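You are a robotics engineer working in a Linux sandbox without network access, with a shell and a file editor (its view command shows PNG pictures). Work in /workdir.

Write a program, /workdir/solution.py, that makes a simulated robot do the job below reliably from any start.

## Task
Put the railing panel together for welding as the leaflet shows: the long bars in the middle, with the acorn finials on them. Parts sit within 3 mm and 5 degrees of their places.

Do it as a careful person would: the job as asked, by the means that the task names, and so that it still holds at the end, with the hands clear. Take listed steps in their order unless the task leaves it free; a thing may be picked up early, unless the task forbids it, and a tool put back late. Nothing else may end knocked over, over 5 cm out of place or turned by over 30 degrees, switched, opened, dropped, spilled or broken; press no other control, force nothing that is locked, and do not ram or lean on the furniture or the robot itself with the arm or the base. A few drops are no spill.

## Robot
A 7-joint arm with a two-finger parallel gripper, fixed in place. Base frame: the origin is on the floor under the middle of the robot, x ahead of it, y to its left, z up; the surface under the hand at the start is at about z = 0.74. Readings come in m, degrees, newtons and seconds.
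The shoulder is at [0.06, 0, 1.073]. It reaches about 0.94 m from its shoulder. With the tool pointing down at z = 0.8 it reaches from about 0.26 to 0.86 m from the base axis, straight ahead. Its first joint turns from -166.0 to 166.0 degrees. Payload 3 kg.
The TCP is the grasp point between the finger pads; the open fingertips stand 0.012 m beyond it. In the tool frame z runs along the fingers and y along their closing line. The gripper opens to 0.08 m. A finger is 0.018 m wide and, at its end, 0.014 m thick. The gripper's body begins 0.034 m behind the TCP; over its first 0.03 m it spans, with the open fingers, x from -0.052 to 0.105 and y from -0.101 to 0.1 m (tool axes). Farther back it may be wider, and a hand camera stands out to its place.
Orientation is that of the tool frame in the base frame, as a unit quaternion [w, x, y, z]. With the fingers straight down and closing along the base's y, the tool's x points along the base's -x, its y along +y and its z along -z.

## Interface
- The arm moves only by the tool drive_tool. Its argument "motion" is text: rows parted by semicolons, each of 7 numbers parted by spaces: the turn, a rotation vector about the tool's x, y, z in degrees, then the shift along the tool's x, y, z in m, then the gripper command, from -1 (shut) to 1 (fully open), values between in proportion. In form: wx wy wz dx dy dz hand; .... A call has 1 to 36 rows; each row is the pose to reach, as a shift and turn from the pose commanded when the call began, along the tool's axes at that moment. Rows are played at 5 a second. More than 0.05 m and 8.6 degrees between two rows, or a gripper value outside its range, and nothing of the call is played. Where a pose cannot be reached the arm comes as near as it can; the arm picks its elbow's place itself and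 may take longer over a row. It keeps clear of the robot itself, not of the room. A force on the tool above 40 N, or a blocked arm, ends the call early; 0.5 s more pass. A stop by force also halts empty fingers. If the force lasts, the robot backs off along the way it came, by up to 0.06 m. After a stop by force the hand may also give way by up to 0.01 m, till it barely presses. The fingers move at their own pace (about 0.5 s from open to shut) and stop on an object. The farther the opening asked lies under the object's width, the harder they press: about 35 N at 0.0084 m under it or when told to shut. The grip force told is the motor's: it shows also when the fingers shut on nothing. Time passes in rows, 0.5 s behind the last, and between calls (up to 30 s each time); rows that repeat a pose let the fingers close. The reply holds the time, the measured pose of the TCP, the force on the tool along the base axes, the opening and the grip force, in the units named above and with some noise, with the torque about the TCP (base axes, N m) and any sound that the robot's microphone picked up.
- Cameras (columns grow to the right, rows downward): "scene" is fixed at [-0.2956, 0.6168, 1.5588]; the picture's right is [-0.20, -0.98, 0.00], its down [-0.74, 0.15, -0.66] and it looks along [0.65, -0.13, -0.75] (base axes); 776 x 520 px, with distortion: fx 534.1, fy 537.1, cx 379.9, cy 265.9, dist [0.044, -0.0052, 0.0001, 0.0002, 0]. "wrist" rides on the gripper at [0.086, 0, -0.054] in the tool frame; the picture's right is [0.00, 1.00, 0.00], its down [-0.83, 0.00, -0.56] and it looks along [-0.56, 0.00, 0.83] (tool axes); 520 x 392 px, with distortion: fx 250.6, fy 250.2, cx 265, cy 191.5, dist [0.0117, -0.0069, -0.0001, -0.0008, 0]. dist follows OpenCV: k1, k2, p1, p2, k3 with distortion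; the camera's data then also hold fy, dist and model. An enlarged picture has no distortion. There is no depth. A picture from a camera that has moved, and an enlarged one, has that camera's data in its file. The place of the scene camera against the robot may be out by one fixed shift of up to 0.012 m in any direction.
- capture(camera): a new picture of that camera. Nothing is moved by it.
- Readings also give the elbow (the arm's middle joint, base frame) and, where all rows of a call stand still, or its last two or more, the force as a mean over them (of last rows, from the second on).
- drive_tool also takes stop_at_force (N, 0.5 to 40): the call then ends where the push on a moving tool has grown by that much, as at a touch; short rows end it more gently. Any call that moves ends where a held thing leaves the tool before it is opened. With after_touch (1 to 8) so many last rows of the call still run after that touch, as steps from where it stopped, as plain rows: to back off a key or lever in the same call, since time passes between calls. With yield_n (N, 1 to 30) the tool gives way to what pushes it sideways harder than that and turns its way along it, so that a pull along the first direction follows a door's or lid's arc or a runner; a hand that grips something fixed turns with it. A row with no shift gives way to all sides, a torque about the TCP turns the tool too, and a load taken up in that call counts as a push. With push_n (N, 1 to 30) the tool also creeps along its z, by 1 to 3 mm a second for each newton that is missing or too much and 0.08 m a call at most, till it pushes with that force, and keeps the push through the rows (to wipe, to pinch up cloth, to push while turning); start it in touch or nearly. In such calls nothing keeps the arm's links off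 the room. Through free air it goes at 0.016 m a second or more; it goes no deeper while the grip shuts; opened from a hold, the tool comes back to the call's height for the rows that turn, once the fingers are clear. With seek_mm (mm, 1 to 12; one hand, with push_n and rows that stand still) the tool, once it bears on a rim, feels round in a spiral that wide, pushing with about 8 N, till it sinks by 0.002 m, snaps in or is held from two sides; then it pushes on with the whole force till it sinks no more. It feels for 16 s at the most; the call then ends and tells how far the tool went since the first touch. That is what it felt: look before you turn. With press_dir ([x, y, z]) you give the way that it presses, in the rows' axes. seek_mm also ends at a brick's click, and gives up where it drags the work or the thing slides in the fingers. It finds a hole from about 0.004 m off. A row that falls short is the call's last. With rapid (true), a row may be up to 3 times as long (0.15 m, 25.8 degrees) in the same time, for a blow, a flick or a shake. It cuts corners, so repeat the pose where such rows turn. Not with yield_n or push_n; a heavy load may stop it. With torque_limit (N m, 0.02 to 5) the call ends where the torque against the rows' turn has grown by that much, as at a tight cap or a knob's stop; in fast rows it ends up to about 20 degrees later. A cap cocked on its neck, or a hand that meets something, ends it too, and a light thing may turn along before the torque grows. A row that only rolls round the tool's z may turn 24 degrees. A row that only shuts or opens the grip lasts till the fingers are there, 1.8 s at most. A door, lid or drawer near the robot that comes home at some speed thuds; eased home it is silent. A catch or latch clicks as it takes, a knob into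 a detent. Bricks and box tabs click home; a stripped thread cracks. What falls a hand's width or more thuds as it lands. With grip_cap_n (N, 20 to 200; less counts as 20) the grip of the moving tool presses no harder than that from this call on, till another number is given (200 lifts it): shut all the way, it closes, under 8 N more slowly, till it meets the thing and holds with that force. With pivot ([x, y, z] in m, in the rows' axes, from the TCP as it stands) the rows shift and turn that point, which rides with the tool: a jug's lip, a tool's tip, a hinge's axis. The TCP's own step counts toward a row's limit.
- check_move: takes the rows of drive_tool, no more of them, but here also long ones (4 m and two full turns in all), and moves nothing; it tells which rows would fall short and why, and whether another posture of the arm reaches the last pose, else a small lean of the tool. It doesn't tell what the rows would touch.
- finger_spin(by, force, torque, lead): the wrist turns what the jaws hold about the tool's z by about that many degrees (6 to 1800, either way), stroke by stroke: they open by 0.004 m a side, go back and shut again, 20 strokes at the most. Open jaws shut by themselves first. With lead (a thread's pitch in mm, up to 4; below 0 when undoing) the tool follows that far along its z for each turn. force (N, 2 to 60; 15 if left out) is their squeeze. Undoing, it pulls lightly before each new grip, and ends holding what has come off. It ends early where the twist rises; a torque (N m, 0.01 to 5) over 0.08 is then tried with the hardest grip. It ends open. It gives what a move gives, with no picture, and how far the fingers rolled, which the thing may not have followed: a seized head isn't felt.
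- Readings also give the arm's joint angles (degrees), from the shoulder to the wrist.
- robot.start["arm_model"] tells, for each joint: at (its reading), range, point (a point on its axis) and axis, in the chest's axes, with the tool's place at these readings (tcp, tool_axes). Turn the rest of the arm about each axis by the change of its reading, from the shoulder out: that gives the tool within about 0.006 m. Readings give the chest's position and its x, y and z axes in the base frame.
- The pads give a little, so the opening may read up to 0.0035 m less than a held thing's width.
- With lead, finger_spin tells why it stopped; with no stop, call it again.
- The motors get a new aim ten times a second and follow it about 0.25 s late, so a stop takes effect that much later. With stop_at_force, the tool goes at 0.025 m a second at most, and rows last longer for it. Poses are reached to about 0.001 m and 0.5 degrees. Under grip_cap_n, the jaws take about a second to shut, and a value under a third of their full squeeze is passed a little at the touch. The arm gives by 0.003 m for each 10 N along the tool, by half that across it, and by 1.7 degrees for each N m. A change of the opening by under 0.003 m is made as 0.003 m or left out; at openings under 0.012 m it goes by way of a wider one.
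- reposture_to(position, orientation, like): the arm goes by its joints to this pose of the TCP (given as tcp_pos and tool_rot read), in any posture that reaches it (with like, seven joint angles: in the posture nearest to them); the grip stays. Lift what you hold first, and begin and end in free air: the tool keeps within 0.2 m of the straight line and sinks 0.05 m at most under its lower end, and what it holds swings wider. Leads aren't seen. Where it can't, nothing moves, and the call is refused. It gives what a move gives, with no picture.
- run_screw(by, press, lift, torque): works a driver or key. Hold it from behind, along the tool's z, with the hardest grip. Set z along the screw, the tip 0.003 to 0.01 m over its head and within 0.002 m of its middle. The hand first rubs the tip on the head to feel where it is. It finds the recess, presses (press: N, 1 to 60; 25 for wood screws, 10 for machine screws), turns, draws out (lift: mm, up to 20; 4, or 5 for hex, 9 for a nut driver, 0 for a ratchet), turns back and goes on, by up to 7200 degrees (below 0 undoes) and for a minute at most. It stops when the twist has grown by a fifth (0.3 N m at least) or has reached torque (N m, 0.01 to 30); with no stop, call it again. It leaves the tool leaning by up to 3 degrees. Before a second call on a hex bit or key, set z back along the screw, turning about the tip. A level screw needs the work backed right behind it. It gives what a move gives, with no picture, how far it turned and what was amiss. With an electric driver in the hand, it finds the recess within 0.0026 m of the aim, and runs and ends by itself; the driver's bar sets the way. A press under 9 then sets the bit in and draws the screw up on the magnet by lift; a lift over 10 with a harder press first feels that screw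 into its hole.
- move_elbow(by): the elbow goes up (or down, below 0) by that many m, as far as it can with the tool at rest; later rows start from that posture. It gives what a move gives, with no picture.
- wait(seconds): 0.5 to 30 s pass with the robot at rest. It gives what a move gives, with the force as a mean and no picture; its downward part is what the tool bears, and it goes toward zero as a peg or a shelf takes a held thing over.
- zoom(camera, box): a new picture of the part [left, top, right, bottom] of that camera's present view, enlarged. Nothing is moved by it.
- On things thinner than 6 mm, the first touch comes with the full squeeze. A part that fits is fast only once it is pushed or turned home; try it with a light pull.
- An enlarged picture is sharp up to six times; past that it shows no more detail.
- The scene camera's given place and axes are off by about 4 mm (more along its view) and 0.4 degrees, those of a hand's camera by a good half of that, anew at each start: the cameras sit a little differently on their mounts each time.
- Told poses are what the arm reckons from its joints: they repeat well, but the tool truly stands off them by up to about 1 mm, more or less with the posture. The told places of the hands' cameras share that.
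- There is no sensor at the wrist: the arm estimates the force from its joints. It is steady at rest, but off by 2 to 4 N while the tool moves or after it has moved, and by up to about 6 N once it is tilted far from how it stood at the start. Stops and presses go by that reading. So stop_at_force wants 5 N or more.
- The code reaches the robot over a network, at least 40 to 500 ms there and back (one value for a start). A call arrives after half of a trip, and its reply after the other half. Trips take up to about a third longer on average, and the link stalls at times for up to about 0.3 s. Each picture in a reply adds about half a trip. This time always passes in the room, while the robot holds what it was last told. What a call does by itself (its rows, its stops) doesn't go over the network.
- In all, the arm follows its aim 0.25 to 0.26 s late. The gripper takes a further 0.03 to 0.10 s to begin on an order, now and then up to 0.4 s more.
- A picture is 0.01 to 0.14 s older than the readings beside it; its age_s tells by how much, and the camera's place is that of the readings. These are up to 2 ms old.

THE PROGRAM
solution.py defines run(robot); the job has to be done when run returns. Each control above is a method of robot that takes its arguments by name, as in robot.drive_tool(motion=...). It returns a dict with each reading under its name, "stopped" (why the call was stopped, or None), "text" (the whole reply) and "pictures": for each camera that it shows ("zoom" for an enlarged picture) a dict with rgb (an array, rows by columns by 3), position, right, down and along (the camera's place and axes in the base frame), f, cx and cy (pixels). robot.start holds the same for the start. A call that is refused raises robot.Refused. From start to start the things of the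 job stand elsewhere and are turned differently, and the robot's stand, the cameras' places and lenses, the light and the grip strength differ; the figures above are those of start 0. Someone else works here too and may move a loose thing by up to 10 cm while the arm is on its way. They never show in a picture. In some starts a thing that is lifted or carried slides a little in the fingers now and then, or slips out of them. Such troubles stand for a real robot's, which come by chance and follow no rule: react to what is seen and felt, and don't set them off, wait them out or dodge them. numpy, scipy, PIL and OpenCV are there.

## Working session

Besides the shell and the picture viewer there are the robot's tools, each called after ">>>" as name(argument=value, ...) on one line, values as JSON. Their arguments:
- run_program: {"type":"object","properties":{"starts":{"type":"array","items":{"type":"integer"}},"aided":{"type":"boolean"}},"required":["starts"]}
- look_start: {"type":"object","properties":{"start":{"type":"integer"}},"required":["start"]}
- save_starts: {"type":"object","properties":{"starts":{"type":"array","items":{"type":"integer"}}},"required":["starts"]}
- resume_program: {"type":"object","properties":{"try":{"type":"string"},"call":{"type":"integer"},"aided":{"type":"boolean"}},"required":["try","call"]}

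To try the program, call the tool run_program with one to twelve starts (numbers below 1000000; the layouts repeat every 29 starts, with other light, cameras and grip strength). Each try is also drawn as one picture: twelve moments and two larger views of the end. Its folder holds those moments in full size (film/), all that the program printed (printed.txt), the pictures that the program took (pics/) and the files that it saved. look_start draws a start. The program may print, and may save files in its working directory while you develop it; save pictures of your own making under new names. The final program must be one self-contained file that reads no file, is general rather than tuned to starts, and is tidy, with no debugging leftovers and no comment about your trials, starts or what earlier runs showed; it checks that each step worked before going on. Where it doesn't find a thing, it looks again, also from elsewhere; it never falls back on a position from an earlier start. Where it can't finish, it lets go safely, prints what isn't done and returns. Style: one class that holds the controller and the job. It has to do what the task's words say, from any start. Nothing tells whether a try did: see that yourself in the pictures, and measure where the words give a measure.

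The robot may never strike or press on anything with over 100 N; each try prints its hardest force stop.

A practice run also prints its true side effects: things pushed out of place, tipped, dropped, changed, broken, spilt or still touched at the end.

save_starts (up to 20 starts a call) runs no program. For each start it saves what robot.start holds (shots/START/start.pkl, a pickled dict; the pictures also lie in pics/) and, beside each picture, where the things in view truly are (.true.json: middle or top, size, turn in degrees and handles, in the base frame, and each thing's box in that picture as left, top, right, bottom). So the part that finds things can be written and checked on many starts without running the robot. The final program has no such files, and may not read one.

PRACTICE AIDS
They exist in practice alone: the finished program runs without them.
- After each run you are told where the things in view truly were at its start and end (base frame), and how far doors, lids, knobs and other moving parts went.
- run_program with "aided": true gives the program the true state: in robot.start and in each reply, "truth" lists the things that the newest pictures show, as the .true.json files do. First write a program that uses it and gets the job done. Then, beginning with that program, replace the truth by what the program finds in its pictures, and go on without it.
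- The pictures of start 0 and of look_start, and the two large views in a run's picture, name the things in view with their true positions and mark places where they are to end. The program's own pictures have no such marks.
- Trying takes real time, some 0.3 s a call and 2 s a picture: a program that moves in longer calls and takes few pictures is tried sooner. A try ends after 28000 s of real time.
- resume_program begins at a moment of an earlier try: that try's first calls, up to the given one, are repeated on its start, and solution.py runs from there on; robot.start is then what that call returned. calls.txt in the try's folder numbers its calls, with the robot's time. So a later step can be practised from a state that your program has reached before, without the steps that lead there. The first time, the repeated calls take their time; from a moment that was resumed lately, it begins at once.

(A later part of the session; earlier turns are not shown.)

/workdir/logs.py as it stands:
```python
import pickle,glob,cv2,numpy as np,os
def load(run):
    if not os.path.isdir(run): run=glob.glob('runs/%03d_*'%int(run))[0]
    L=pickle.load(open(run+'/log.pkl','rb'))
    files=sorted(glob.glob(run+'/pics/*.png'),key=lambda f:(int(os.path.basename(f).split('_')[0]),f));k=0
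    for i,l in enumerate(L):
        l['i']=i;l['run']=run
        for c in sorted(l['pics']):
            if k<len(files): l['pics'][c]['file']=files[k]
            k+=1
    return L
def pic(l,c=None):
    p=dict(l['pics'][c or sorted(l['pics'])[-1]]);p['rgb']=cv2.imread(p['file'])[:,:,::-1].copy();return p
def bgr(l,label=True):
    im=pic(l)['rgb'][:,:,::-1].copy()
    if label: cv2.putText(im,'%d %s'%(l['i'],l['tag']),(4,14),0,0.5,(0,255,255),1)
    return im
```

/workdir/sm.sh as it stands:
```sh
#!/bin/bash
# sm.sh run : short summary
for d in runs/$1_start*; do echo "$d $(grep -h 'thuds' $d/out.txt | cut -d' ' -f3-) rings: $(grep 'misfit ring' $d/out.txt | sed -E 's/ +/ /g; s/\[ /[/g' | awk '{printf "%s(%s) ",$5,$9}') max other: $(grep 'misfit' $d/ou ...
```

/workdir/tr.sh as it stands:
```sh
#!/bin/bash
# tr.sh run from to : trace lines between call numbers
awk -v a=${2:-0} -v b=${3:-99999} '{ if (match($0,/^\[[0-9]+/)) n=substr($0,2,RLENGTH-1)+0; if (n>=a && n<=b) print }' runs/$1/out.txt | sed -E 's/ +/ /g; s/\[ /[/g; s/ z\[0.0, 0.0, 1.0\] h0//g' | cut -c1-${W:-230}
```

```bash
cd /workdir; ./sm.sh 021; W=190 ./tr.sh 021_start15 440 530 | head -70
```

```text
runs/021_start15 thuds [] rings: 0.13(-0.2) 0.16(0.4) 0.28(-0.7)  max other: 0.58 0.63
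runs/021_start16 thuds [] rings: 0.22(-0.3) 0.61(0.2)  max other: 0.46 0.57
runs/021_start17 thuds [] rings:  max other: 0.29 0.29
runs/021_start18 thuds [] rings: 0.34(0.2) 0.42(-1.2) 0.16(-0.4)  max other: 0.68 0.77
runs/021_start19 thuds [] rings: 0.61(-1.6) 0.46(-1.4) 0.29(-0.)  max other: 0.41 0.47
runs/021_start55 thuds [] rings: 0.46(0.3) 0.12(-0.2) 0.35(0.4)  max other: 0.42 0.53
[442 854s] load [0.6 -0.8 -0.9] [0.4 -0. -0.1] True 0.97
[442 854s] base [-0. 0.2 0. ] 0.02 tips [0. 0. 0.] [0.78, 0.7, 0.0]
[442 854s] release [251.5 -20. -0.4] 0.003 0.0141
[444 862s] feel True [0.3 0.3 0.3] [-1.9, 0.7, 1.5]
[451 873s] misfit ring 0.16 [0.74, 0.74] [-0.3 0.4 -0.2] [0. -0. 0.1]
[451 873s] ===== ring 0.066
[451 873s] pick ring [523.9 93.7 764.4] z[-0.53, 0.85, 0.0] h122 att [211.9 15. -0. ] grip [13. 21. 0.] rel [251.4 15. 0. ] 0.003 0.006
[457 886s] feel True [0.1 0.4 -0.1] [-1.0, 2.0, 1.0]
[459 888s] gripped 0.0197 [0.93, 0.95, 0.98, 0.98]
[463 894s] load [-0. -0. 1.1] [-0.1 0.4 0. ] True 0.91
[463 894s] base [-0. -0.5 0.4] 0.02 tips [0. 0. 0.] [0.72, 0.79, 0.0]
[463 894s] release [251.5 14.6 0.1] 0.003 0.0047
[465 902s] feel True [0.1 -0.3 -0.5] [0.0, 1.1, 2.2]
[472 914s] misfit ring 0.28 [0.78, 0.78] [-0.1 -0.7 0.5] [0. 0. -0.2]
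[472 914s] ===== rail 0.0
[472 914s] pick rail [594.5 -59.2 747.9] z[0.0, 0.0, 1.0] h144 att [162. 0. -0.] grip [0. 0. 7.2] rel [251.4 0. -0. ] 0.003 0.008
[479 928s] feel True [0.6 0.1 -0.2] [-0.3, 1.5, 3.5]
[481 930s] gripped 0.03 [0.82, 0.82, 0.86, 0.86]
[483 935s] load [-0.8 0.1 0.3] [-0.2 -0.3 0.4] True 0.78
[483 935s] base [0.1 -0.3 -0.1] -0.01 tips [-0. -0.1 0. ] [0.89, 0.21, 0.85, 0.83, 0.89]
[485 939s] load [-0.8 -0.5 0.1] [0.1 -0.4 0. ] True 0.77
[485 939s] release [251.8 0.7 0.1] 0.003 0.0078
[487 944s] feel True [0.3 0.3 -0.4] [1.2, 2.0, 0.0]
[488 944s] load [0.5 0.2 0.4] [-0. 0.9 -0. ] True 0.79
[495 956s] misfit rail 0.51 [0.88, 0.87] [-1.5 0.2 0.2] [0. 0. 0.1]
[495 956s] ===== ball finial -0.099
[495 956s] pick ball finial [556.5 509.4 763.9] att [210. 0. -0.] grip [-0. -0. -5.5] rel [206.4 0. -0. ] 0.012 0
[501 969s] feel True [0.1 0. -0. ] [-2.0, 2.0, 3.5]
[503 972s] gripped 0.0231 [0.81, 0.81, 0.79, 0.77]
[508 979s] load [-1.7 -0.2 0.9] [-0.1 1.3 0. ] True 0.8
[508 979s] base [-0.4 0.5 -0.1] 0.02 tips [1. -0.4 0. ] [0.88, 0.74]
[508 979s] release [206.5 -1.3 0.1] 0.012 0
[510 984s] feel True [0.1 0.7 1.6] [0.2, 3.4, 4.7]
[517 996s] misfit ball finial 0.58 [0.69, 0.68] [-1.5 0.8 0.5] [0.3 0.1 -0. ]
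[517 996s] ===== ball finial 0.099
[517 996s] pick ball finial [179.8 425.3 763.9] att [255. 15. -0.] grip [-0. -0. -5.5] rel [221.5 15. -0. ] 0.012 0
[523 1008s] feel True [0.4 0.4 0.3] [-0.7, 0.4, 2.1]
[525 1011s] gripped 0.0232 [0.89, 0.88, 0.89, 0.89]
[529 1016s] load [0.3 0.1 0.2] [0. -0.2 0. ] True 0.9
[529 1016s] base [0.3 -0.2 -0.1] -0.02 tips [0.1 -0.1 0. ] [0.81, 0.77]
[529 1016s] release [251.4 15.2 -0. ] 0.012 0
```

```bash
cd /workdir && for s in 16 17 19; do echo "--- $s"; W=330 ./tr.sh 021_start$s 0 900 | grep -vE "feel|gripped|  load|\] base|release|withdraw|misfit|study|=====|lying" | awk '!seen[substr($0,index($0,"]")+1)]++' | tail -n 22 | cut -c1-270; done
```

```text
--- 16
 rail 568 235; rail 730 264; ball 494 596; acorn 341 670; sleev 165 842; ball 305 603; sleev 415 759; acorn 595 533; ring 906 283; ring 871 194; ring 731 -2; sleev 489 474
[254 533s] pick sleeve [489.2 474.5 752.2] att [180. 45. -0.] grip [-4.9 0. 8.9] rel [215.2 45. -0. ] 0.003 0.05
[269 559s] load [-0.5 -0.1 -0. ] [0.2 -0.6 0. ] True 0.8
[278 577s] pick sleeve [414.7 758.5 752.2] att [30. 45. -0.] grip [-4.9 0. 8.9] rel [215.2 45. -0. ] 0.003 0.05
[295 613s] load [0. 0.5 -0.2] [0.4 -1.2 0. ] True 0.82
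[304 631s] pick sleeve [165.1 842.3 752.2] att [60. 45. -0.] grip [-4.9 0. 8.9] rel [245.2 45. -0. ] 0.003 0.022
[321 666s] load [-1.8 -0.1 0.9] [0.1 -1.5 0. ] True 0.75
[330 685s] pick rail [730. 264.4 747.2] z[0.0, 0.0, 1.0] h55 att [235.2 0. -0. ] grip [0. 0. 7.2] rel [-54.9 0. -0. ] 0.003 0.071
[340 704s] load [-0.5 -0.4 -0.1] [-0. -0.1 0.2] True 0.85
[342 708s] load [0.3 -0.3 0.1] [0.1 -0.1 -0. ] True 0.83
[345 713s] load [0.2 0.1 0.2] [-0.1 0.6 0. ] True 0.9
[352 726s] pick ring [731.3 -2.4 763.7] z[-0.67, 0.74, 0.0] h132 att [222.1 -0. -0. ] grip [-13. 26.5 0. ] rel [-54.9 -10. 0. ] 0.0015 0.013
[366 753s] load [1.2 -0.5 0.3] [0. 0.2 -0. ] True 0.82
[375 773s] pick ring [871.1 194.1 763.7] z[0.18, 0.98, 0.0] h80 att [169.6 -15. -0. ] grip [13. 21. 0.] rel [125.2 15. -0. ] 0.003 0.006
[387 796s] load [0.1 -0. 4.1] [-0. -0.2 -0. ] True 0.86
[396 817s] push ring [905.8 283.3 763.7] z[0.9, 0.44, 0.0] h26
[396 817s] plan None
Setback: the hand cannot get at the ring.
 rail 568 235; ball 494 596; acorn 341 670; ball 305 603; acorn 595 533; ring 906 283
Not done: ring, rail, ball finial, ball finial, acorn finial, acorn finial
[511 1215s] thuds []
[511 1215s] end real 1444 cpu 219
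--- 17
[117 216s] load [-0.4 -0.6 -0.1] [0.3 0.4 0. ] True 0.83
[126 231s] pick short bar [126.1 628.8 820.1] att [0. 0. -0.] grip [0. 0. 62.] rel [199.5 0. -0. ] 0.012 0
[137 251s] load [-1. -0.1 1.3] [0.3 0.5 -0. ] True 0.78
[146 267s] pick short bar [196.5 699.8 820.1] att [0. 0. -0.] grip [0. 0. 62.] rel [199.4 0. -0. ] 0.012 0
[159 287s] load [-1.8 -0.1 1.3] [0.2 0.6 -0. ] True 0.83
[168 303s] pick sleeve [269.5 343. 752.6] att [270. 45. -0.] grip [-4.9 0. 8.9] rel [154.4 45. -0. ] 0.003 0.022
[183 328s] load [0.1 -0.3 -0.4] [0.4 -0.1 0. ] True 0.79
[192 348s] push sleeve [86.5 557. 752.6]
[192 348s] plan (array([71.6, 592.8, 757. ]), array([244.5, 15. , -0. ]), array([18.4, -44.3, 0. ]), np.float64(0.0), np.float64(0.0), np.float64(0.0), 0.0)
 rail 438 260; rail 623 210; ring 730 365; ring 789 229; ring 598 97; sleev 208 549; ball 67 681; acorn 169 787; sleev 315 687; ball 384 745; acorn 472 705; sleev 100 520
[218 432s] push sleeve [100.3 519.7 752.6]
[218 432s] plan None
[218 432s] push sleeve [208.2 549.4 752.6]
[218 432s] push sleeve [315.4 686.5 752.6]
[218 432s] plan (array([315.4, 716. , 755.1]), array([270., 0., -0.]), array([-0., -28., 0.]), np.float64(0.0), np.float64(0.0), np.float64(0.0), 0.0)
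 rail 438 260; rail 623 210; ring 730 365; ring 789 229; ring 598 97; sleev 208 549; ball 67 681; acorn 169 787; ball 384 745; acorn 472 705; sleev 100 520; sleev 317 666
[243 511s] push sleeve [316.6 666.3 752.6]
Setback: the hand cannot get at the sleeve.
 rail 438 260; rail 623 210; ring 730 365; ring 789 229; ring 598 97; sleev 208 549; ball 67 681; acorn 169 787; ball 384 745; sleev 100 520; sleev 317 666; acorn 472 705
Not done: sleeve, sleeve, sleeve, rail, ring, ring, ring, rail, ball finial, ball finial, acorn finial, acorn finial
[366 984s] thuds []
[366 984s] end real 1287 cpu 362
--- 19
[409 843s] push rail [817.3 -60.4 747.3] z[0.0, 0.0, 1.0] h45
[409 843s] plan (array([737.7, -139.9, 755.3]), array([225., 0., -0.]), array([-0., -40., 0.]), np.float64(0.0), np.float64(0.03700000000000014), 0.0, 0.0)
 ball 636 459; ball 427 582; acorn 608 409; acorn 536 751; rail 817 -100
[439 932s] pick rail [817.2 -100.5 747.3] z[0.0, 0.0, 1.0] h45 att [225.1 0. -0. ] grip [0. 0. 7.2] rel [153.7 0. -0. ] 0.003 0.008
[449 953s] load [-1.1 -0.1 -0. ] [-0.1 -0.1 0.1] True 0.78
[451 957s] load [0.4 -0.1 0.3] [-0.1 0. -0. ] True 0.76
[454 962s] load [-0.6 -0.1 0.2] [0.1 0.3 0. ] True 0.86
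[461 975s] pick ball finial [426.9 582.1 763.3] att [0. 0. -0.] grip [-0. -0. -5.5] rel [153.7 0. -0. ] 0.012 0
[473 998s] load [-0.8 0. 1. ] [0.3 -0.2 0. ] True 0.8
[482 1016s] pick ball finial [635.6 459.4 763.3] att [210. 0. -0.] grip [-0. -0. -5.5] rel [168.7 0. -0. ] 0.012 0
[495 1037s] load [-1.3 -0.3 1.2] [0.3 -0. -0. ] True 0.79
[504 1054s] pick acorn finial [608.2 408.6 764.3] att [0. 0. -0.] grip [-0. -0. -6.5] rel [153.8 0. -0. ] 0.012 0
[516 1076s] load [-1.2 0.1 0. ] [-0. 0.4 0. ] True 0.77
[525 1094s] push acorn finial [536.3 751.4 764.3]
[525 1094s] plan None
Setback: the hand cannot get at the acorn finial.
 acorn 536 751
[558 1204s] push acorn finial [536.3 751.3 764.3]
[623 1434s] push acorn finial [536.4 751.2 764.7] z[-0.0, -0.01, 1.0] h-7
Not done: acorn finial
[643 1519s] thuds []
[643 1519s] end real 1896 cpu 271
```

```bash
cd /workdir && W=190 ./tr.sh 021_start15 531 900 | head -60; W=330 ./tr.sh 021_start19 0 300 | grep -A1 -E "survey|Setback" | cut -c1-330; python - <<'E'
from logs import *
L=load('runs/021_start15')
for i in range(536,len(L)):
    l=L[i];r=l['reply']
    print(i,l['name'],l['tag'],np.round(np.array(l['tcp'])*1e3,1),r.get('ft_force'),r.get('width'),(r.get('stopped') or '')[:30],r.get('joint angles'))
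E
```

```text
[531 1020s] feel True [0.3 0.7 3.2] [-1.6, 0.9, 5.2]
[538 1033s] misfit ball finial 0.36 [0.77, 0.76] [-0.3 -0.2 1. ] [0.3 -0.4 0. ]
[538 1033s] ===== acorn finial -0.033
[538 1033s] pick acorn finial [488.3 562.7 764.9] att [210. 0. -0.] grip [-0. -0. -6.5] rel [161.4 0. -0. ] 0.012 0
[544 1046s] feel True [-0.1 0.1 -0.6] [-1.7, -0.2, 0.3]
[546 1048s] gripped 0.0237 [0.92, 0.92, 0.85, 0.85]
[550 1054s] load [0.3 0. -1.5] [0.1 -0.6 -0. ] True 0.79
[550 1054s] base [-0.3 0.3 0.3] 0.01 tips [0.7 0.2 0. ] [0.82, 0.74]
Setback: the hand has no room to set the acorn finial in.
[551 1058s] set down acorn finial [236.6 403. 764.9] z[0.0, 0.0, 1.0] h156
[551 1058s] set down acorn finial [236.6 403. 753.7] z[-0.91, 0.4, 0.05] h156
[551 1058s] set down acorn finial [236.6 403. 753.7] z[0.91, -0.4, 0.05] h-24
[551 1058s] set down acorn finial [236.6 403. 753.7] z[-0.93, -0.36, 0.05] h-159
[551 1058s] set down acorn finial [236.6 403. 753.7] z[-0.36, 0.93, 0.05] h111
[551 1058s] set down acorn finial [236.6 403. 753.7] z[0.36, -0.93, 0.05] h-69
[551 1058s] set down acorn finial [236.6 403. 753.7] z[0.93, 0.36, 0.05] h21
[551 1058s] set down acorn finial [236.6 403. 753.7] z[0.4, 0.91, 0.05] h66
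[551 1058s] set down acorn finial [236.6 403. 753.7] z[-0.4, -0.91, 0.05] h-114
[551 1058s] set down acorn finial [236.6 403. 765.1] z[0.01, -0.0, 1.0] h3
Setback: there is no spot to put the acorn finial down.
[552 1063s] set down acorn finial [236.6 403. 764.9] z[0.0, 0.0, 1.0] h156
[552 1063s] set down acorn finial [236.6 403. 753.7] z[-0.91, 0.4, 0.05] h156
[552 1063s] set down acorn finial [236.6 403. 753.7] z[0.91, -0.4, 0.05] h-24
[552 1063s] set down acorn finial [236.6 403. 753.7] z[-0.93, -0.36, 0.05] h-159
[552 1063s] set down acorn finial [236.6 403. 753.7] z[-0.36, 0.93, 0.05] h111
[552 1063s] set down acorn finial [236.6 403. 753.7] z[0.36, -0.93, 0.05] h-69
[552 1063s] set down acorn finial [236.6 403. 753.7] z[0.93, 0.36, 0.05] h21
[552 1063s] set down acorn finial [236.6 403. 753.7] z[0.4, 0.91, 0.05] h66
[552 1063s] set down acorn finial [236.6 403. 753.7] z[-0.4, -0.91, 0.05] h-114
[552 1063s] set down acorn finial [236.6 403. 765.1] z[0.01, -0.0, 1.0] h3
Setback: there is no spot to put the acorn finial down.
[553 1067s] set down acorn finial [236.6 403. 764.9] z[0.0, 0.0, 1.0] h156
[553 1067s] set down acorn finial [236.6 403. 753.7] z[-0.91, 0.4, 0.05] h156
[553 1067s] set down acorn finial [236.6 403. 753.7] z[0.91, -0.4, 0.05] h-24
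[553 1067s] set down acorn finial [236.6 403. 753.7] z[-0.93, -0.36, 0.05] h-159
[553 1067s] set down acorn finial [236.6 403. 753.7] z[-0.36, 0.93, 0.05] h111
[553 1067s] set down acorn finial [236.6 403. 753.7] z[0.36, -0.93, 0.05] h-69
[553 1067s] set down acorn finial [236.6 403. 753.7] z[0.93, 0.36, 0.05] h21
[553 1067s] set down acorn finial [236.6 403. 753.7] z[0.4, 0.91, 0.05] h66
[553 1067s] set down acorn finial [236.6 403. 753.7] z[-0.4, -0.91, 0.05] h-114
[553 1067s] set down acorn finial [236.6 403. 765.1] z[0.01, -0.0, 1.0] h3
Setback: there is no spot to put the acorn finial down.
[554 1072s] set down acorn finial [236.6 403. 764.9] z[0.0, 0.0, 1.0] h156
[554 1072s] set down acorn finial [236.6 403. 753.7] z[-0.91, 0.4, 0.05] h156
[554 1072s] set down acorn finial [236.6 403. 753.7] z[0.91, -0.4, 0.05] h-24
[554 1072s] set down acorn finial [236.6 403. 753.7] z[-0.93, -0.36, 0.05] h-159
[554 1072s] set down acorn finial [236.6 403. 753.7] z[-0.36, 0.93, 0.05] h111
[554 1072s] set down acorn finial [236.6 403. 753.7] z[0.36, -0.93, 0.05] h-69
[554 1072s] set down acorn finial [236.6 403. 753.7] z[0.93, 0.36, 0.05] h21
[554 1072s] set down acorn finial [236.6 403. 753.7] z[0.4, 0.91, 0.05] h66
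[554 1072s] set down acorn finial [236.6 403. 753.7] z[-0.4, -0.91, 0.05] h-114
[554 1072s] set down acorn finial [236.6 403. 765.1] z[0.01, -0.0, 1.0] h3
Setback: there is no spot to put the acorn finial down.
[555 1076s] set down acorn finial [236.6 403. 764.9] z[0.0, 0.0, 1.0] h156
[555 1076s] set down acorn finial [236.6 403. 753.7] z[-0.91, 0.4, 0.05] h156
[555 1076s] set down acorn finial [236.6 403. 753.7] z[0.91, -0.4, 0.05] h-24
[555 1076s] set down acorn finial [236.6 403. 753.7] z[-0.93, -0.36, 0.05] h-159
[555 1076s] set down acorn finial [236.6 403. 753.7] z[-0.36, 0.93, 0.05] h111
[555 1076s] set down acorn finial [236.6 403. 753.7] z[0.36, -0.93, 0.05] h-69
[555 1076s] set down acorn finial [236.6 403. 753.7] z[0.93, 0.36, 0.05] h21
[87 192s] survey cpu 32 missing {} ['leaflet', 'tray', 'rack'] base [465.6 284.9 739.8] z[0.0, 0.0, 1.0] h154
 short 234 523; long 269 558; short 305 593; long 340 629; rail 740 184; rail 817 -60; ring 741 77; ring 732 285; ball 636 459; sleev 507 692; sleev 393 731; sleev 402 641; acorn 457 719; ball 427 582; sleev 199 427; acorn 608 409; ring 602 11
--
Setback: something new lies next to the sleeve.
[291 610s] study [457.5 719.1 764.3] [] []
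--
[295 616s] survey cpu 63 missing {} ['leaflet', 'tray', 'rack'] base [465.7 284.6 739.8] z[0.0, 0.0, 1.0] h154
 rail 740 184; rail 817 -60; ring 741 77; ring 732 285; ball 636 459; sleev 507 692; ball 427 582; acorn 608 409; ring 602 11; acorn 536 751
536 zoom misfit [ 533.   407.  1048.8] None None  None
537 drive_tool misfit [ 380.8  394.6 1048.7] [-0.1, 1.1, -1.0] 0.0393  [40.8, -7.7, 15.4, 133.0, -24.9, 51.2, -90.1]
538 zoom misfit [ 380.8  394.6 1048.7] None None  None
539 drive_tool pick [488.5 562.9 843.3] [-1.9, 0.9, 0.7] 0.0393  [58.9, 44.0, -7.6, 88.0, 7.5, 48.5, 18.5]
540 drive_tool pick [488.1 562.9 833. ] [-1.6, 0.9, 1.0] 0.0393  [59.0, 45.1, -7.6, 87.6, 7.2, 48.1, 18.7]
541 zoom pick [488.1 562.9 833. ] None None  None
542 drive_tool pick [489.  563.7 808.7] [0.3, 2.7, 1.5] 0.0393  [58.6, 47.9, -7.2, 86.7, 7.4, 46.2, 18.7]
543 zoom pick [489.  563.7 808.7] None None  None
544 drive_tool pick [488.8 563.7 757.8] [-1.7, -0.2, 0.3] 0.0393  [58.0, 53.4, -6.4, 85.1, 7.6, 41.7, 18.6]
545 drive_tool pick [488.7 563.9 757.7] [-2.5, -0.7, -0.3] 0.0237  [58.0, 53.4, -6.3, 85.0, 7.7, 41.8, 18.5]
546 drive_tool pick [489.  563.6 793.4] [1.7, -0.6, -1.4] 0.0237  [58.2, 49.3, -6.6, 86.7, 7.1, 44.2, 18.8]
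547 drive_tool line_up [386.3 285.  966.1] [-2.0, 2.0, -1.3] 0.0237  [54.1, -10.7, -13.1, 147.6, -3.7, 42.8, 17.4]
548 drive_tool line_up [471.7 256.1 966. ] [-2.6, 1.4, -1.7] 0.0237  [49.7, -2.2, -17.8, 138.1, -1.1, 44.0, 6.2]
549 zoom line_up [471.7 256.1 966. ] None None  None
550 zoom line_up [471.7 256.1 966. ] None None  None
551 drive_tool clear_hand [471.8 256.2 995.8] [0.3, 1.1, -3.3] 0.0237  [49.4, -5.3, -17.4, 136.5, -2.2, 48.5, 7.0]
552 drive_tool clear_hand [ 471.3  256.3 1025.5] [0.1, 1.2, -2.3] 0.0237  [49.0, -7.9, -16.8, 134.5, -3.0, 53.1, 7.7]
553 drive_tool clear_hand [ 471.5  256.2 1055.9] [0.8, 0.8, -2.2] 0.0237  [48.7, -10.2, -16.2, 132.1, -3.5, 57.7, 8.1]
554 drive_tool clear_hand [ 471.1  256.6 1085.6] [1.2, 0.6, -2.9] 0.0237  [52.4, -12.1, -19.4, 129.2, -4.6, 62.2, 9.1]
555 drive_tool clear_hand [ 471.4  256.3 1116.2] [-0.5, 0.5, -1.1] 0.0237  [52.1, -13.5, -18.7, 126.0, -4.8, 66.8, 9.2]
556 drive_tool clear_hand [ 471.5  256.2 1145.4] [0.0, 0.7, -2.7] 0.0237  [51.8, -14.2, -18.1, 122.4, -4.7, 71.1, 9.3]
557 drive_tool clear_hand [ 471.5  255.8 1175.6] [-0.3, 1.5, -2.6] 0.0237  [51.6, -14.7, -17.6, 118.5, -4.6, 75.5, 9.2]
558 drive_tool clear_hand [ 471.8  256.3 1205.6] [-0.1, 1.1, -2.7] 0.0237  [51.3, -14.6, -17.1, 114.1, -4.4, 79.9, 9.0]
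559 drive_tool clear_hand [ 471.5  256.  1235.6] [-0.1, 1.5, -0.4] 0.0237  [51.1, -14.3, -16.6, 109.4, -4.2, 84.3, 8.9]
560 drive_tool clear_hand [ 472.   255.8 1265.5] [-0.8, 0.9, -3.8] 0.0237  [50.8, -13.3, -16.3, 104.1, -3.8, 88.7, 8.5]
```

```bash
cd /workdir && wc -l src/*.py && cat mk.sh && cat src/geo.py src/shapes.py src/body.py
```

```text
    50 src/body.py
     3 src/cam14.py
   334 src/detect.py
    29 src/drops.py
    53 src/exp1.py
    51 src/exp1b.py
    21 src/exp2.py
    41 src/exp3.py
    26 src/exp4.py
    16 src/exp5.py
   104 src/geo.py
   654 src/main.py
   292 src/plan.py
    22 src/rec.py
   140 src/shapes.py
    60 src/tail.py
   233 src/vision.py
  2129 total
#!/bin/bash
cd /workdir/src; cat geo.py shapes.py body.py vision.py detect.py plan.py main.py rec.py $@ tail.py > ../solution.py; cd ..; python -c "exec(open('solution.py').read())"
import contextlib
import itertools
from types import SimpleNamespace as Record

import cv2
import numpy as np
from scipy import ndimage
from scipy.optimize import least_squares
from scipy.spatial.transform import Rotation

UP = np.array([0.0, 0.0, 1.0])
SHOULDER = np.array([0.06, 0.0, 1.073])
UPPER_ARM, FOREARM, WRIST_OFFSET, WRIST_TO_TCP = 0.3266, 0.3928, 0.088, 0.207


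def unit(v):
    return v / np.maximum(np.linalg.norm(v, axis=-1, keepdims=True), 1e-12)


def turn(vector):
    """Rotation matrix of a rotation vector in radians."""
    return cv2.Rodrigues(np.asarray(vector, float))[0]


def turn_vector(matrix):
    return Rotation.from_matrix(matrix).as_rotvec()


def level(heading):
    """Level unit vector at a heading in degrees."""
    return np.array([np.cos(np.radians(heading)), np.sin(np.radians(heading)), 0.0])


def heading_of(v):
    return float(np.degrees(np.arctan2(v[1], v[0])))


def angle_between(a, b):
    return float(np.degrees(np.arccos(np.clip(a @ b, -1, 1))))


def turn_between(a, b):
    """Degrees of turn between two sets of axes."""
    return float(np.degrees(np.arccos(np.clip((np.sum(a * b) - 1) / 2, -1, 1))))


def wrap(angle, period=360.0):
    return (angle + period / 2) % period - period / 2


def pointing(heading, pitch=0.0, roll=0.0):
    """Tool axes with the camera side toward `heading`; a positive pitch swings the fingertips that way."""
    x = level(heading)
    straight = np.column_stack([x, np.cross(-UP, x), -UP])
    return straight @ turn([np.radians(roll), 0, 0]) @ turn([0, np.radians(pitch), 0])


def bearing(p):
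    return heading_of(p - SHOULDER)


def attitude(axes):
    """Heading, pitch and roll of tool axes, as `pointing` takes them."""
    heading, roll = heading_of(axes[:, 1]) + 90, -np.degrees(np.arcsin(axes[2, 1]))
    x, _, z = pointing(heading, 0, roll).T
    return np.array([heading, np.degrees(np.arctan2(axes[:, 2] @ x, axes[:, 2] @ z)), roll])


def posture(p, axes):
    """How the arm stands, with its elbow up, at a tool pose."""
    z = axes[:, 2]
    back = p - WRIST_TO_TCP * z
    forearm = level(bearing(back)) - 0.3 * UP
    for _ in range(4):
        offset = unit(forearm - (forearm @ z) * z)
        wrist = back - WRIST_OFFSET * offset
        stretch = np.linalg.norm(wrist - SHOULDER)
        out = (wrist - SHOULDER) / stretch
        over = unit(UP - out[2] * out)
        span = min(stretch, UPPER_ARM + FOREARM)
        along = (UPPER_ARM ** 2 - FOREARM ** 2 + span ** 2) / (2 * span)
        elbow = SHOULDER + along * out + np.sqrt(max(UPPER_ARM ** 2 - along ** 2, 0.0)) * over
        link = unit(wrist - elbow)
        forearm = 0.978 * link - 0.21 * unit(UP - link[2] * link)
    left = unit(np.cross(forearm, z) * np.sign(forearm @ offset))
    return Record(elbow=elbow, wrist=wrist, stretch=stretch, forearm=forearm, offset=offset, left=left,
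                  twist=angle_between(left, level(bearing(wrist) + 90)), bend=angle_between(forearm, z),
                  spin=wrap(np.degrees(np.arctan2(offset @ axes[:, 1], -offset @ axes[:, 0])) + 45))


def radius_of(p):
    """Level distance from the axis about which the arm swings."""
    return float(np.hypot(*(p - SHOULDER)[:2]))


def polar(heading, radius, z):
    return np.append((SHOULDER + radius * level(heading))[:2], z)


def within_reach(p, axes):
    """A place, drawn toward the robot as far as the arm needs to hold the tool there."""
    while posture(p, axes).stretch > 0.7 and radius_of(p) > 0.3:
        p = p - 0.005 * level(bearing(p))
    return p
def box(low, high, rounding=0.0, bore=0.0):
    """A box. Its edges along x may be rounded, and it may be drilled for the bars."""
    low, high = np.array(low, float), np.array(high, float)
    return Record(round=False, centre=(low + high) / 2, half=(high - low) / 2, rounding=rounding, bore=bore)


def circle_edges(centre, radius, below, above, sharp, count=48):
    """Edges round a level circle between two faces, each given by its (outward, upward) normal."""
    out = np.array([level(a) for a in (np.arange(count) + 0.5) * 360 / count])
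    faces = [n[0] * out + n[1] * UP for n in (below, above)]
    return np.column_stack([centre + radius * out, np.cross(UP, out), *faces, np.full(count, sharp)])


def line_edges(a, b, one, other, sharp, step=0.004):
    """Edges along a straight line between two faces."""
    a, b = np.array(a, float), np.array(b, float)
    count = max(1, round(np.linalg.norm(b - a) / step))
    points = a + np.outer((np.arange(count) + 0.5) / count, b - a)
    return np.column_stack([points, np.tile([*unit(b - a), *one, *other, sharp], (count, 1))])


def turned_shape(profile, tone, bore=0.0, socket=0.0, step=0.002):
    """A body of revolution about z from its outer (radius, height) profile in mm, centred on its middle."""
    profile = np.array(profile, float) / 1000
    profile[:, 1] -= profile[-1, 1] / 2
    run = unit(np.diff(profile, axis=0))
    normals = [(0, -1), *np.column_stack([run[:, 1], -run[:, 0]]), (0, 1)]
    edges = []
    for (r, z), below, above in zip(profile, normals, normals[1:]):
        edges.append(circle_edges(z * UP, r, below, above, np.dot(below, above) < 0.85))
    for (r0, z0), (r1, z1), n in zip(profile, profile[1:], normals[1:]):
        for a in np.arange(0, 360, 7.5):
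            faces = [n[0] * level(a + side) + n[1] * UP for side in (-3.75, 3.75)]
            edges.append(line_edges(r0 * level(a) + z0 * UP, r1 * level(a) + z1 * UP, *faces, False, step))
    half = profile[-1, 1]
    if bore or socket:
        edges.append(circle_edges(-half * UP, bore or socket, (0, -1), (-1, 0), True))
    if bore:
        edges.append(circle_edges(half * UP, bore, (0, 1), (-1, 0), True))
    solid = Record(round=True, radii=profile[:, 0], heights=profile[:, 1], bore=bore)
    size, edges = np.array([profile[:, 0].max(), profile[:, 0].max(), half]), np.vstack(edges)
    return Record(solids=[solid], edges=edges, skin=edges[::2, :3], tone=tone, half=size, reach=np.linalg.norm(size[1:]))


def box_edges(solid):
    edges, rounding = [], solid.rounding
    for axis in range(3):
        along, one, other = np.roll(np.eye(3), -axis, axis=0)
        for a, b in itertools.product((one, -one), (other, -other)):
            middle, span = solid.centre + (a + b) * solid.half, along * solid.half
            if axis or not rounding:
                edges.append(line_edges(middle - span, middle + span, a, b, True))
                continue
            fan = [a * np.cos(t) + b * np.sin(t) for t in np.linspace(0, np.pi / 2, 7)]
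            for n0, n1 in zip(fan, fan[1:]):
                point = middle + rounding * (unit(n0 + n1) - a - b)
                edges.append(line_edges(point - span, point + span, n0, n1, False))
    return edges


def block_shape(boxes, tone):
    """A body of boxes, the first of which may be a drilled tube."""
    tube, edges = boxes[0], [edge for solid in boxes for edge in box_edges(solid)]
    for x in HOLES if tube.bore else ():
        for side in (-1, 1):
            edges.append(circle_edges(tube.centre + [x, 0, side * tube.half[2]], tube.bore, (0, side), (0, side), True))
    skin = [solid.centre + solid.half * np.array(list(itertools.product(*(np.linspace(-1, 1, int(h / 0.004) + 2) for h in solid.half))))
            for solid in boxes]
    size = np.max([np.abs(solid.centre) + solid.half for solid in boxes], axis=0)
    return Record(solids=boxes, edges=np.vstack(edges), skin=np.vstack(skin), tone=tone, half=size, reach=np.linalg.norm(size))


def bar_shape(length):
    return turned_shape([(6.3, 0), (8, 2), (8, length - 2), (6.3, length)], "steel", bore=0.006, step=0.004)


PITCH = 0.066
HOLES = PITCH * np.array([-1.5, -0.5, 0.5, 1.5])
RACK_HOLES = 0.05 * np.array([-1.5, -0.5, 0.5, 1.5])
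SOCKET = [(12, 0), (12, 16.5), (7, 21)]
BALL = [(14 * np.sin(a), 33 - 14 * np.cos(a)) for a in np.radians(np.linspace(32, 177, 16))]
ACORN = [(11, 22.5), (13, 25), (13.5, 28.5), (12.9, 33), (11.2, 38), (8.7, 42), (5.2, 46), (1.9, 49)]
SHAPES = {
    "long bar": bar_shape(180),
    "short bar": bar_shape(152),
    "sleeve": turned_shape([(11.7, 0), (12.5, 0.8), (12.5, 24.2), (11.7, 25)], "steel", bore=0.0086),
    "ring": turned_shape([(24, 0), (24, 20)], "black", bore=0.0215),
    "ball finial": turned_shape(SOCKET + BALL, "black", socket=0.0086),
    "acorn finial": turned_shape(SOCKET + ACORN, "brass", socket=0.0086),
    "rail": block_shape([box([-0.125, -0.015, -0.0075], [0.125, 0.015, 0.0075], 0.002, 0.0085)], "steel"),
    "base": block_shape([box([-0.14, -0.02, 0.006], [0.14, 0.02, 0.036], 0.003, 0.008), box([-0.14, -0.06, 0], [-0.1, 0.06, 0.006]),
                         box([0.1, -0.06, 0], [0.14, 0.06, 0.006])], "steel"),
    "rack": block_shape([box([-0.1, -0.023, 0], [0.1, 0.023, 0.03])], "wood"),
    "tray": block_shape([box([-0.11, -0.035, 0], [0.11, 0.035, 0.004]), box([-0.11, -0.027, 0.004], [0.11, -0.017, 0.014]),
                         box([-0.11, 0.017, 0.004], [0.11, 0.027, 0.014])], "wood"),
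    "unknown": turned_shape([(20, 0), (20, 60)], "any"),
    "leaflet": block_shape([box([-0.21, 0, 0], [0.21, 0.003, 0.297])], "paper"),
}


def thing(kind, p, axes=np.eye(3), shape=None):
    return Record(kind=kind, shape=shape or SHAPES[kind], p=np.array(p, float), axes=np.array(axes, float))


def moved(body, p, axes=None):
    return thing(body.kind, p, body.axes if axes is None else axes, body.shape)


def distance(body, points, hollow=False):
    """Signed distance of points from a body; never more than the true one."""
    local = (points - body.p) @ body.axes
    gaps = []
    for solid in body.shape.solids:
        if solid.round:
            r, z = np.hypot(local[..., 0], local[..., 1]), local[..., 2]
            side, end = r - np.interp(z, solid.heights, solid.radii), np.abs(z) - solid.heights[-1]
            if hollow and solid.bore:
                side = np.maximum(side, solid.bore - r)
            over = np.stack([side, end], axis=-1)
        else:
            over = np.abs(local - solid.centre) - solid.half
            corner = over[..., 1:] + solid.rounding
            side = np.linalg.norm(np.maximum(corner, 0), axis=-1) + np.minimum(corner.max(axis=-1), 0) - solid.rounding
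            if hollow and solid.bore:
                side = np.maximum(side, solid.bore - np.hypot(np.abs(local[..., :1] - HOLES).min(axis=-1), local[..., 1]))
            over = np.stack([side, over[..., 0]], axis=-1)
        gaps.append(np.linalg.norm(np.maximum(over, 0), axis=-1) + np.minimum(over.max(axis=-1), 0))
    return np.min(gaps, axis=0)


def loose_shape(boxes):
    size = np.max([np.abs(solid.centre) + solid.half for solid in boxes], axis=0)
    return Record(solids=boxes, half=size, reach=np.linalg.norm(size))


def tops(bodies):
    """Points on the bodies' upper sides: the highest in each 2 mm square."""
    points = np.vstack([np.zeros((0, 3))] + [body.p + body.shape.skin @ body.axes.T for body in bodies])
    points = points[np.argsort(-points[:, 2])]
    return points[np.unique(np.round(points[:, :2] / 0.002) @ [1, 10000], return_index=True)[1]]


def spans(*rows):
    """Boxes as (box, low or high, axis) in m, from rows of x, y and z ranges in mm."""
    return np.array(rows, float).reshape(-1, 3, 2).transpose(0, 2, 1) / 1000


FINGER = spans((-9, 9, 0, 14, -9, 12), (-9.5, 9.5, 6, 23, -20, -7), (-10.5, 10.5, 12, 29, -36, -17))
PALM = spans((-20, 20, -101, 101, -52, -34), (-24, 24, -102, 102, -75, -52), (-32, 32, -104, 104, -125, -75),
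             (-52, -28, -17, 17, -86, -44.5), (68, 105, -15, 15, -80, -47), (80, 98, -15, 15, -47, -38),
             (30, 75, -6, 6, -110, -72), (-46, 46, -90, 46, -160, -105))
WRIST = spans((-50, 135, -50, 56, -82, 52))
LOWER_ARM = spans((-55, 55, 30, 130, -170, 52), (-58, 58, -58, 100, -400, -170))
CORNERS = np.array(list(itertools.product((0, 1), repeat=3)))


def finger_boxes(narrowest, widest, margin=0.0):
    """The room, in tool axes, that the fingers take between two openings, with a margin on all but their inner faces."""
    right = FINGER + [[-margin, narrowest / 2, -margin], [margin, widest / 2 + margin, min(margin, 0.004)]]
    left = right.copy()
    left[:, :, 1] = -right[:, ::-1, 1]
    return np.vstack([left, right])


def grown(boxes, margin):
    return boxes + [[-margin], [margin]]


def arm_frames(p, axes, margin):
    """The wrist and the forearm as (origin, axes, boxes)."""
    arm = posture(p, axes)
    return [(arm.wrist, np.column_stack([arm.offset, arm.left, axes[:, 2]]), grown(WRIST, margin)),
            (arm.wrist, np.column_stack([np.cross(arm.left, arm.forearm), arm.left, arm.forearm]), grown(LOWER_ARM, margin))]


def headroom(frames, points):
    """How far boxes, given as (origin, axes, boxes), can sink till they meet one of the points; below 0 if they must rise."""
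    room = np.inf
    for origin, axes, boxes in frames:
        corners = origin + boxes[:, CORNERS, range(3)].reshape(-1, 3) @ axes.T
        under = points[((points > corners.min(axis=0)) & (points < corners.max(axis=0)))[:, :2].all(axis=1)]
        rise = np.where(np.abs(axes[2]) < 1e-9, 1e-9, axes[2])
        faces, local = np.sort(boxes / rise, axis=1)[..., None], (axes / rise).T @ (under - origin).T
        enter, leave = (faces[:, 0] - local).max(axis=1), (faces[:, 1] - local).min(axis=1)
        room = min(room, enter[enter <= leave].min(initial=np.inf))
    return room


def lowest(p, axes, boxes):
    return p[2] + (boxes[:, CORNERS, range(3)] @ axes[2]).min()
```

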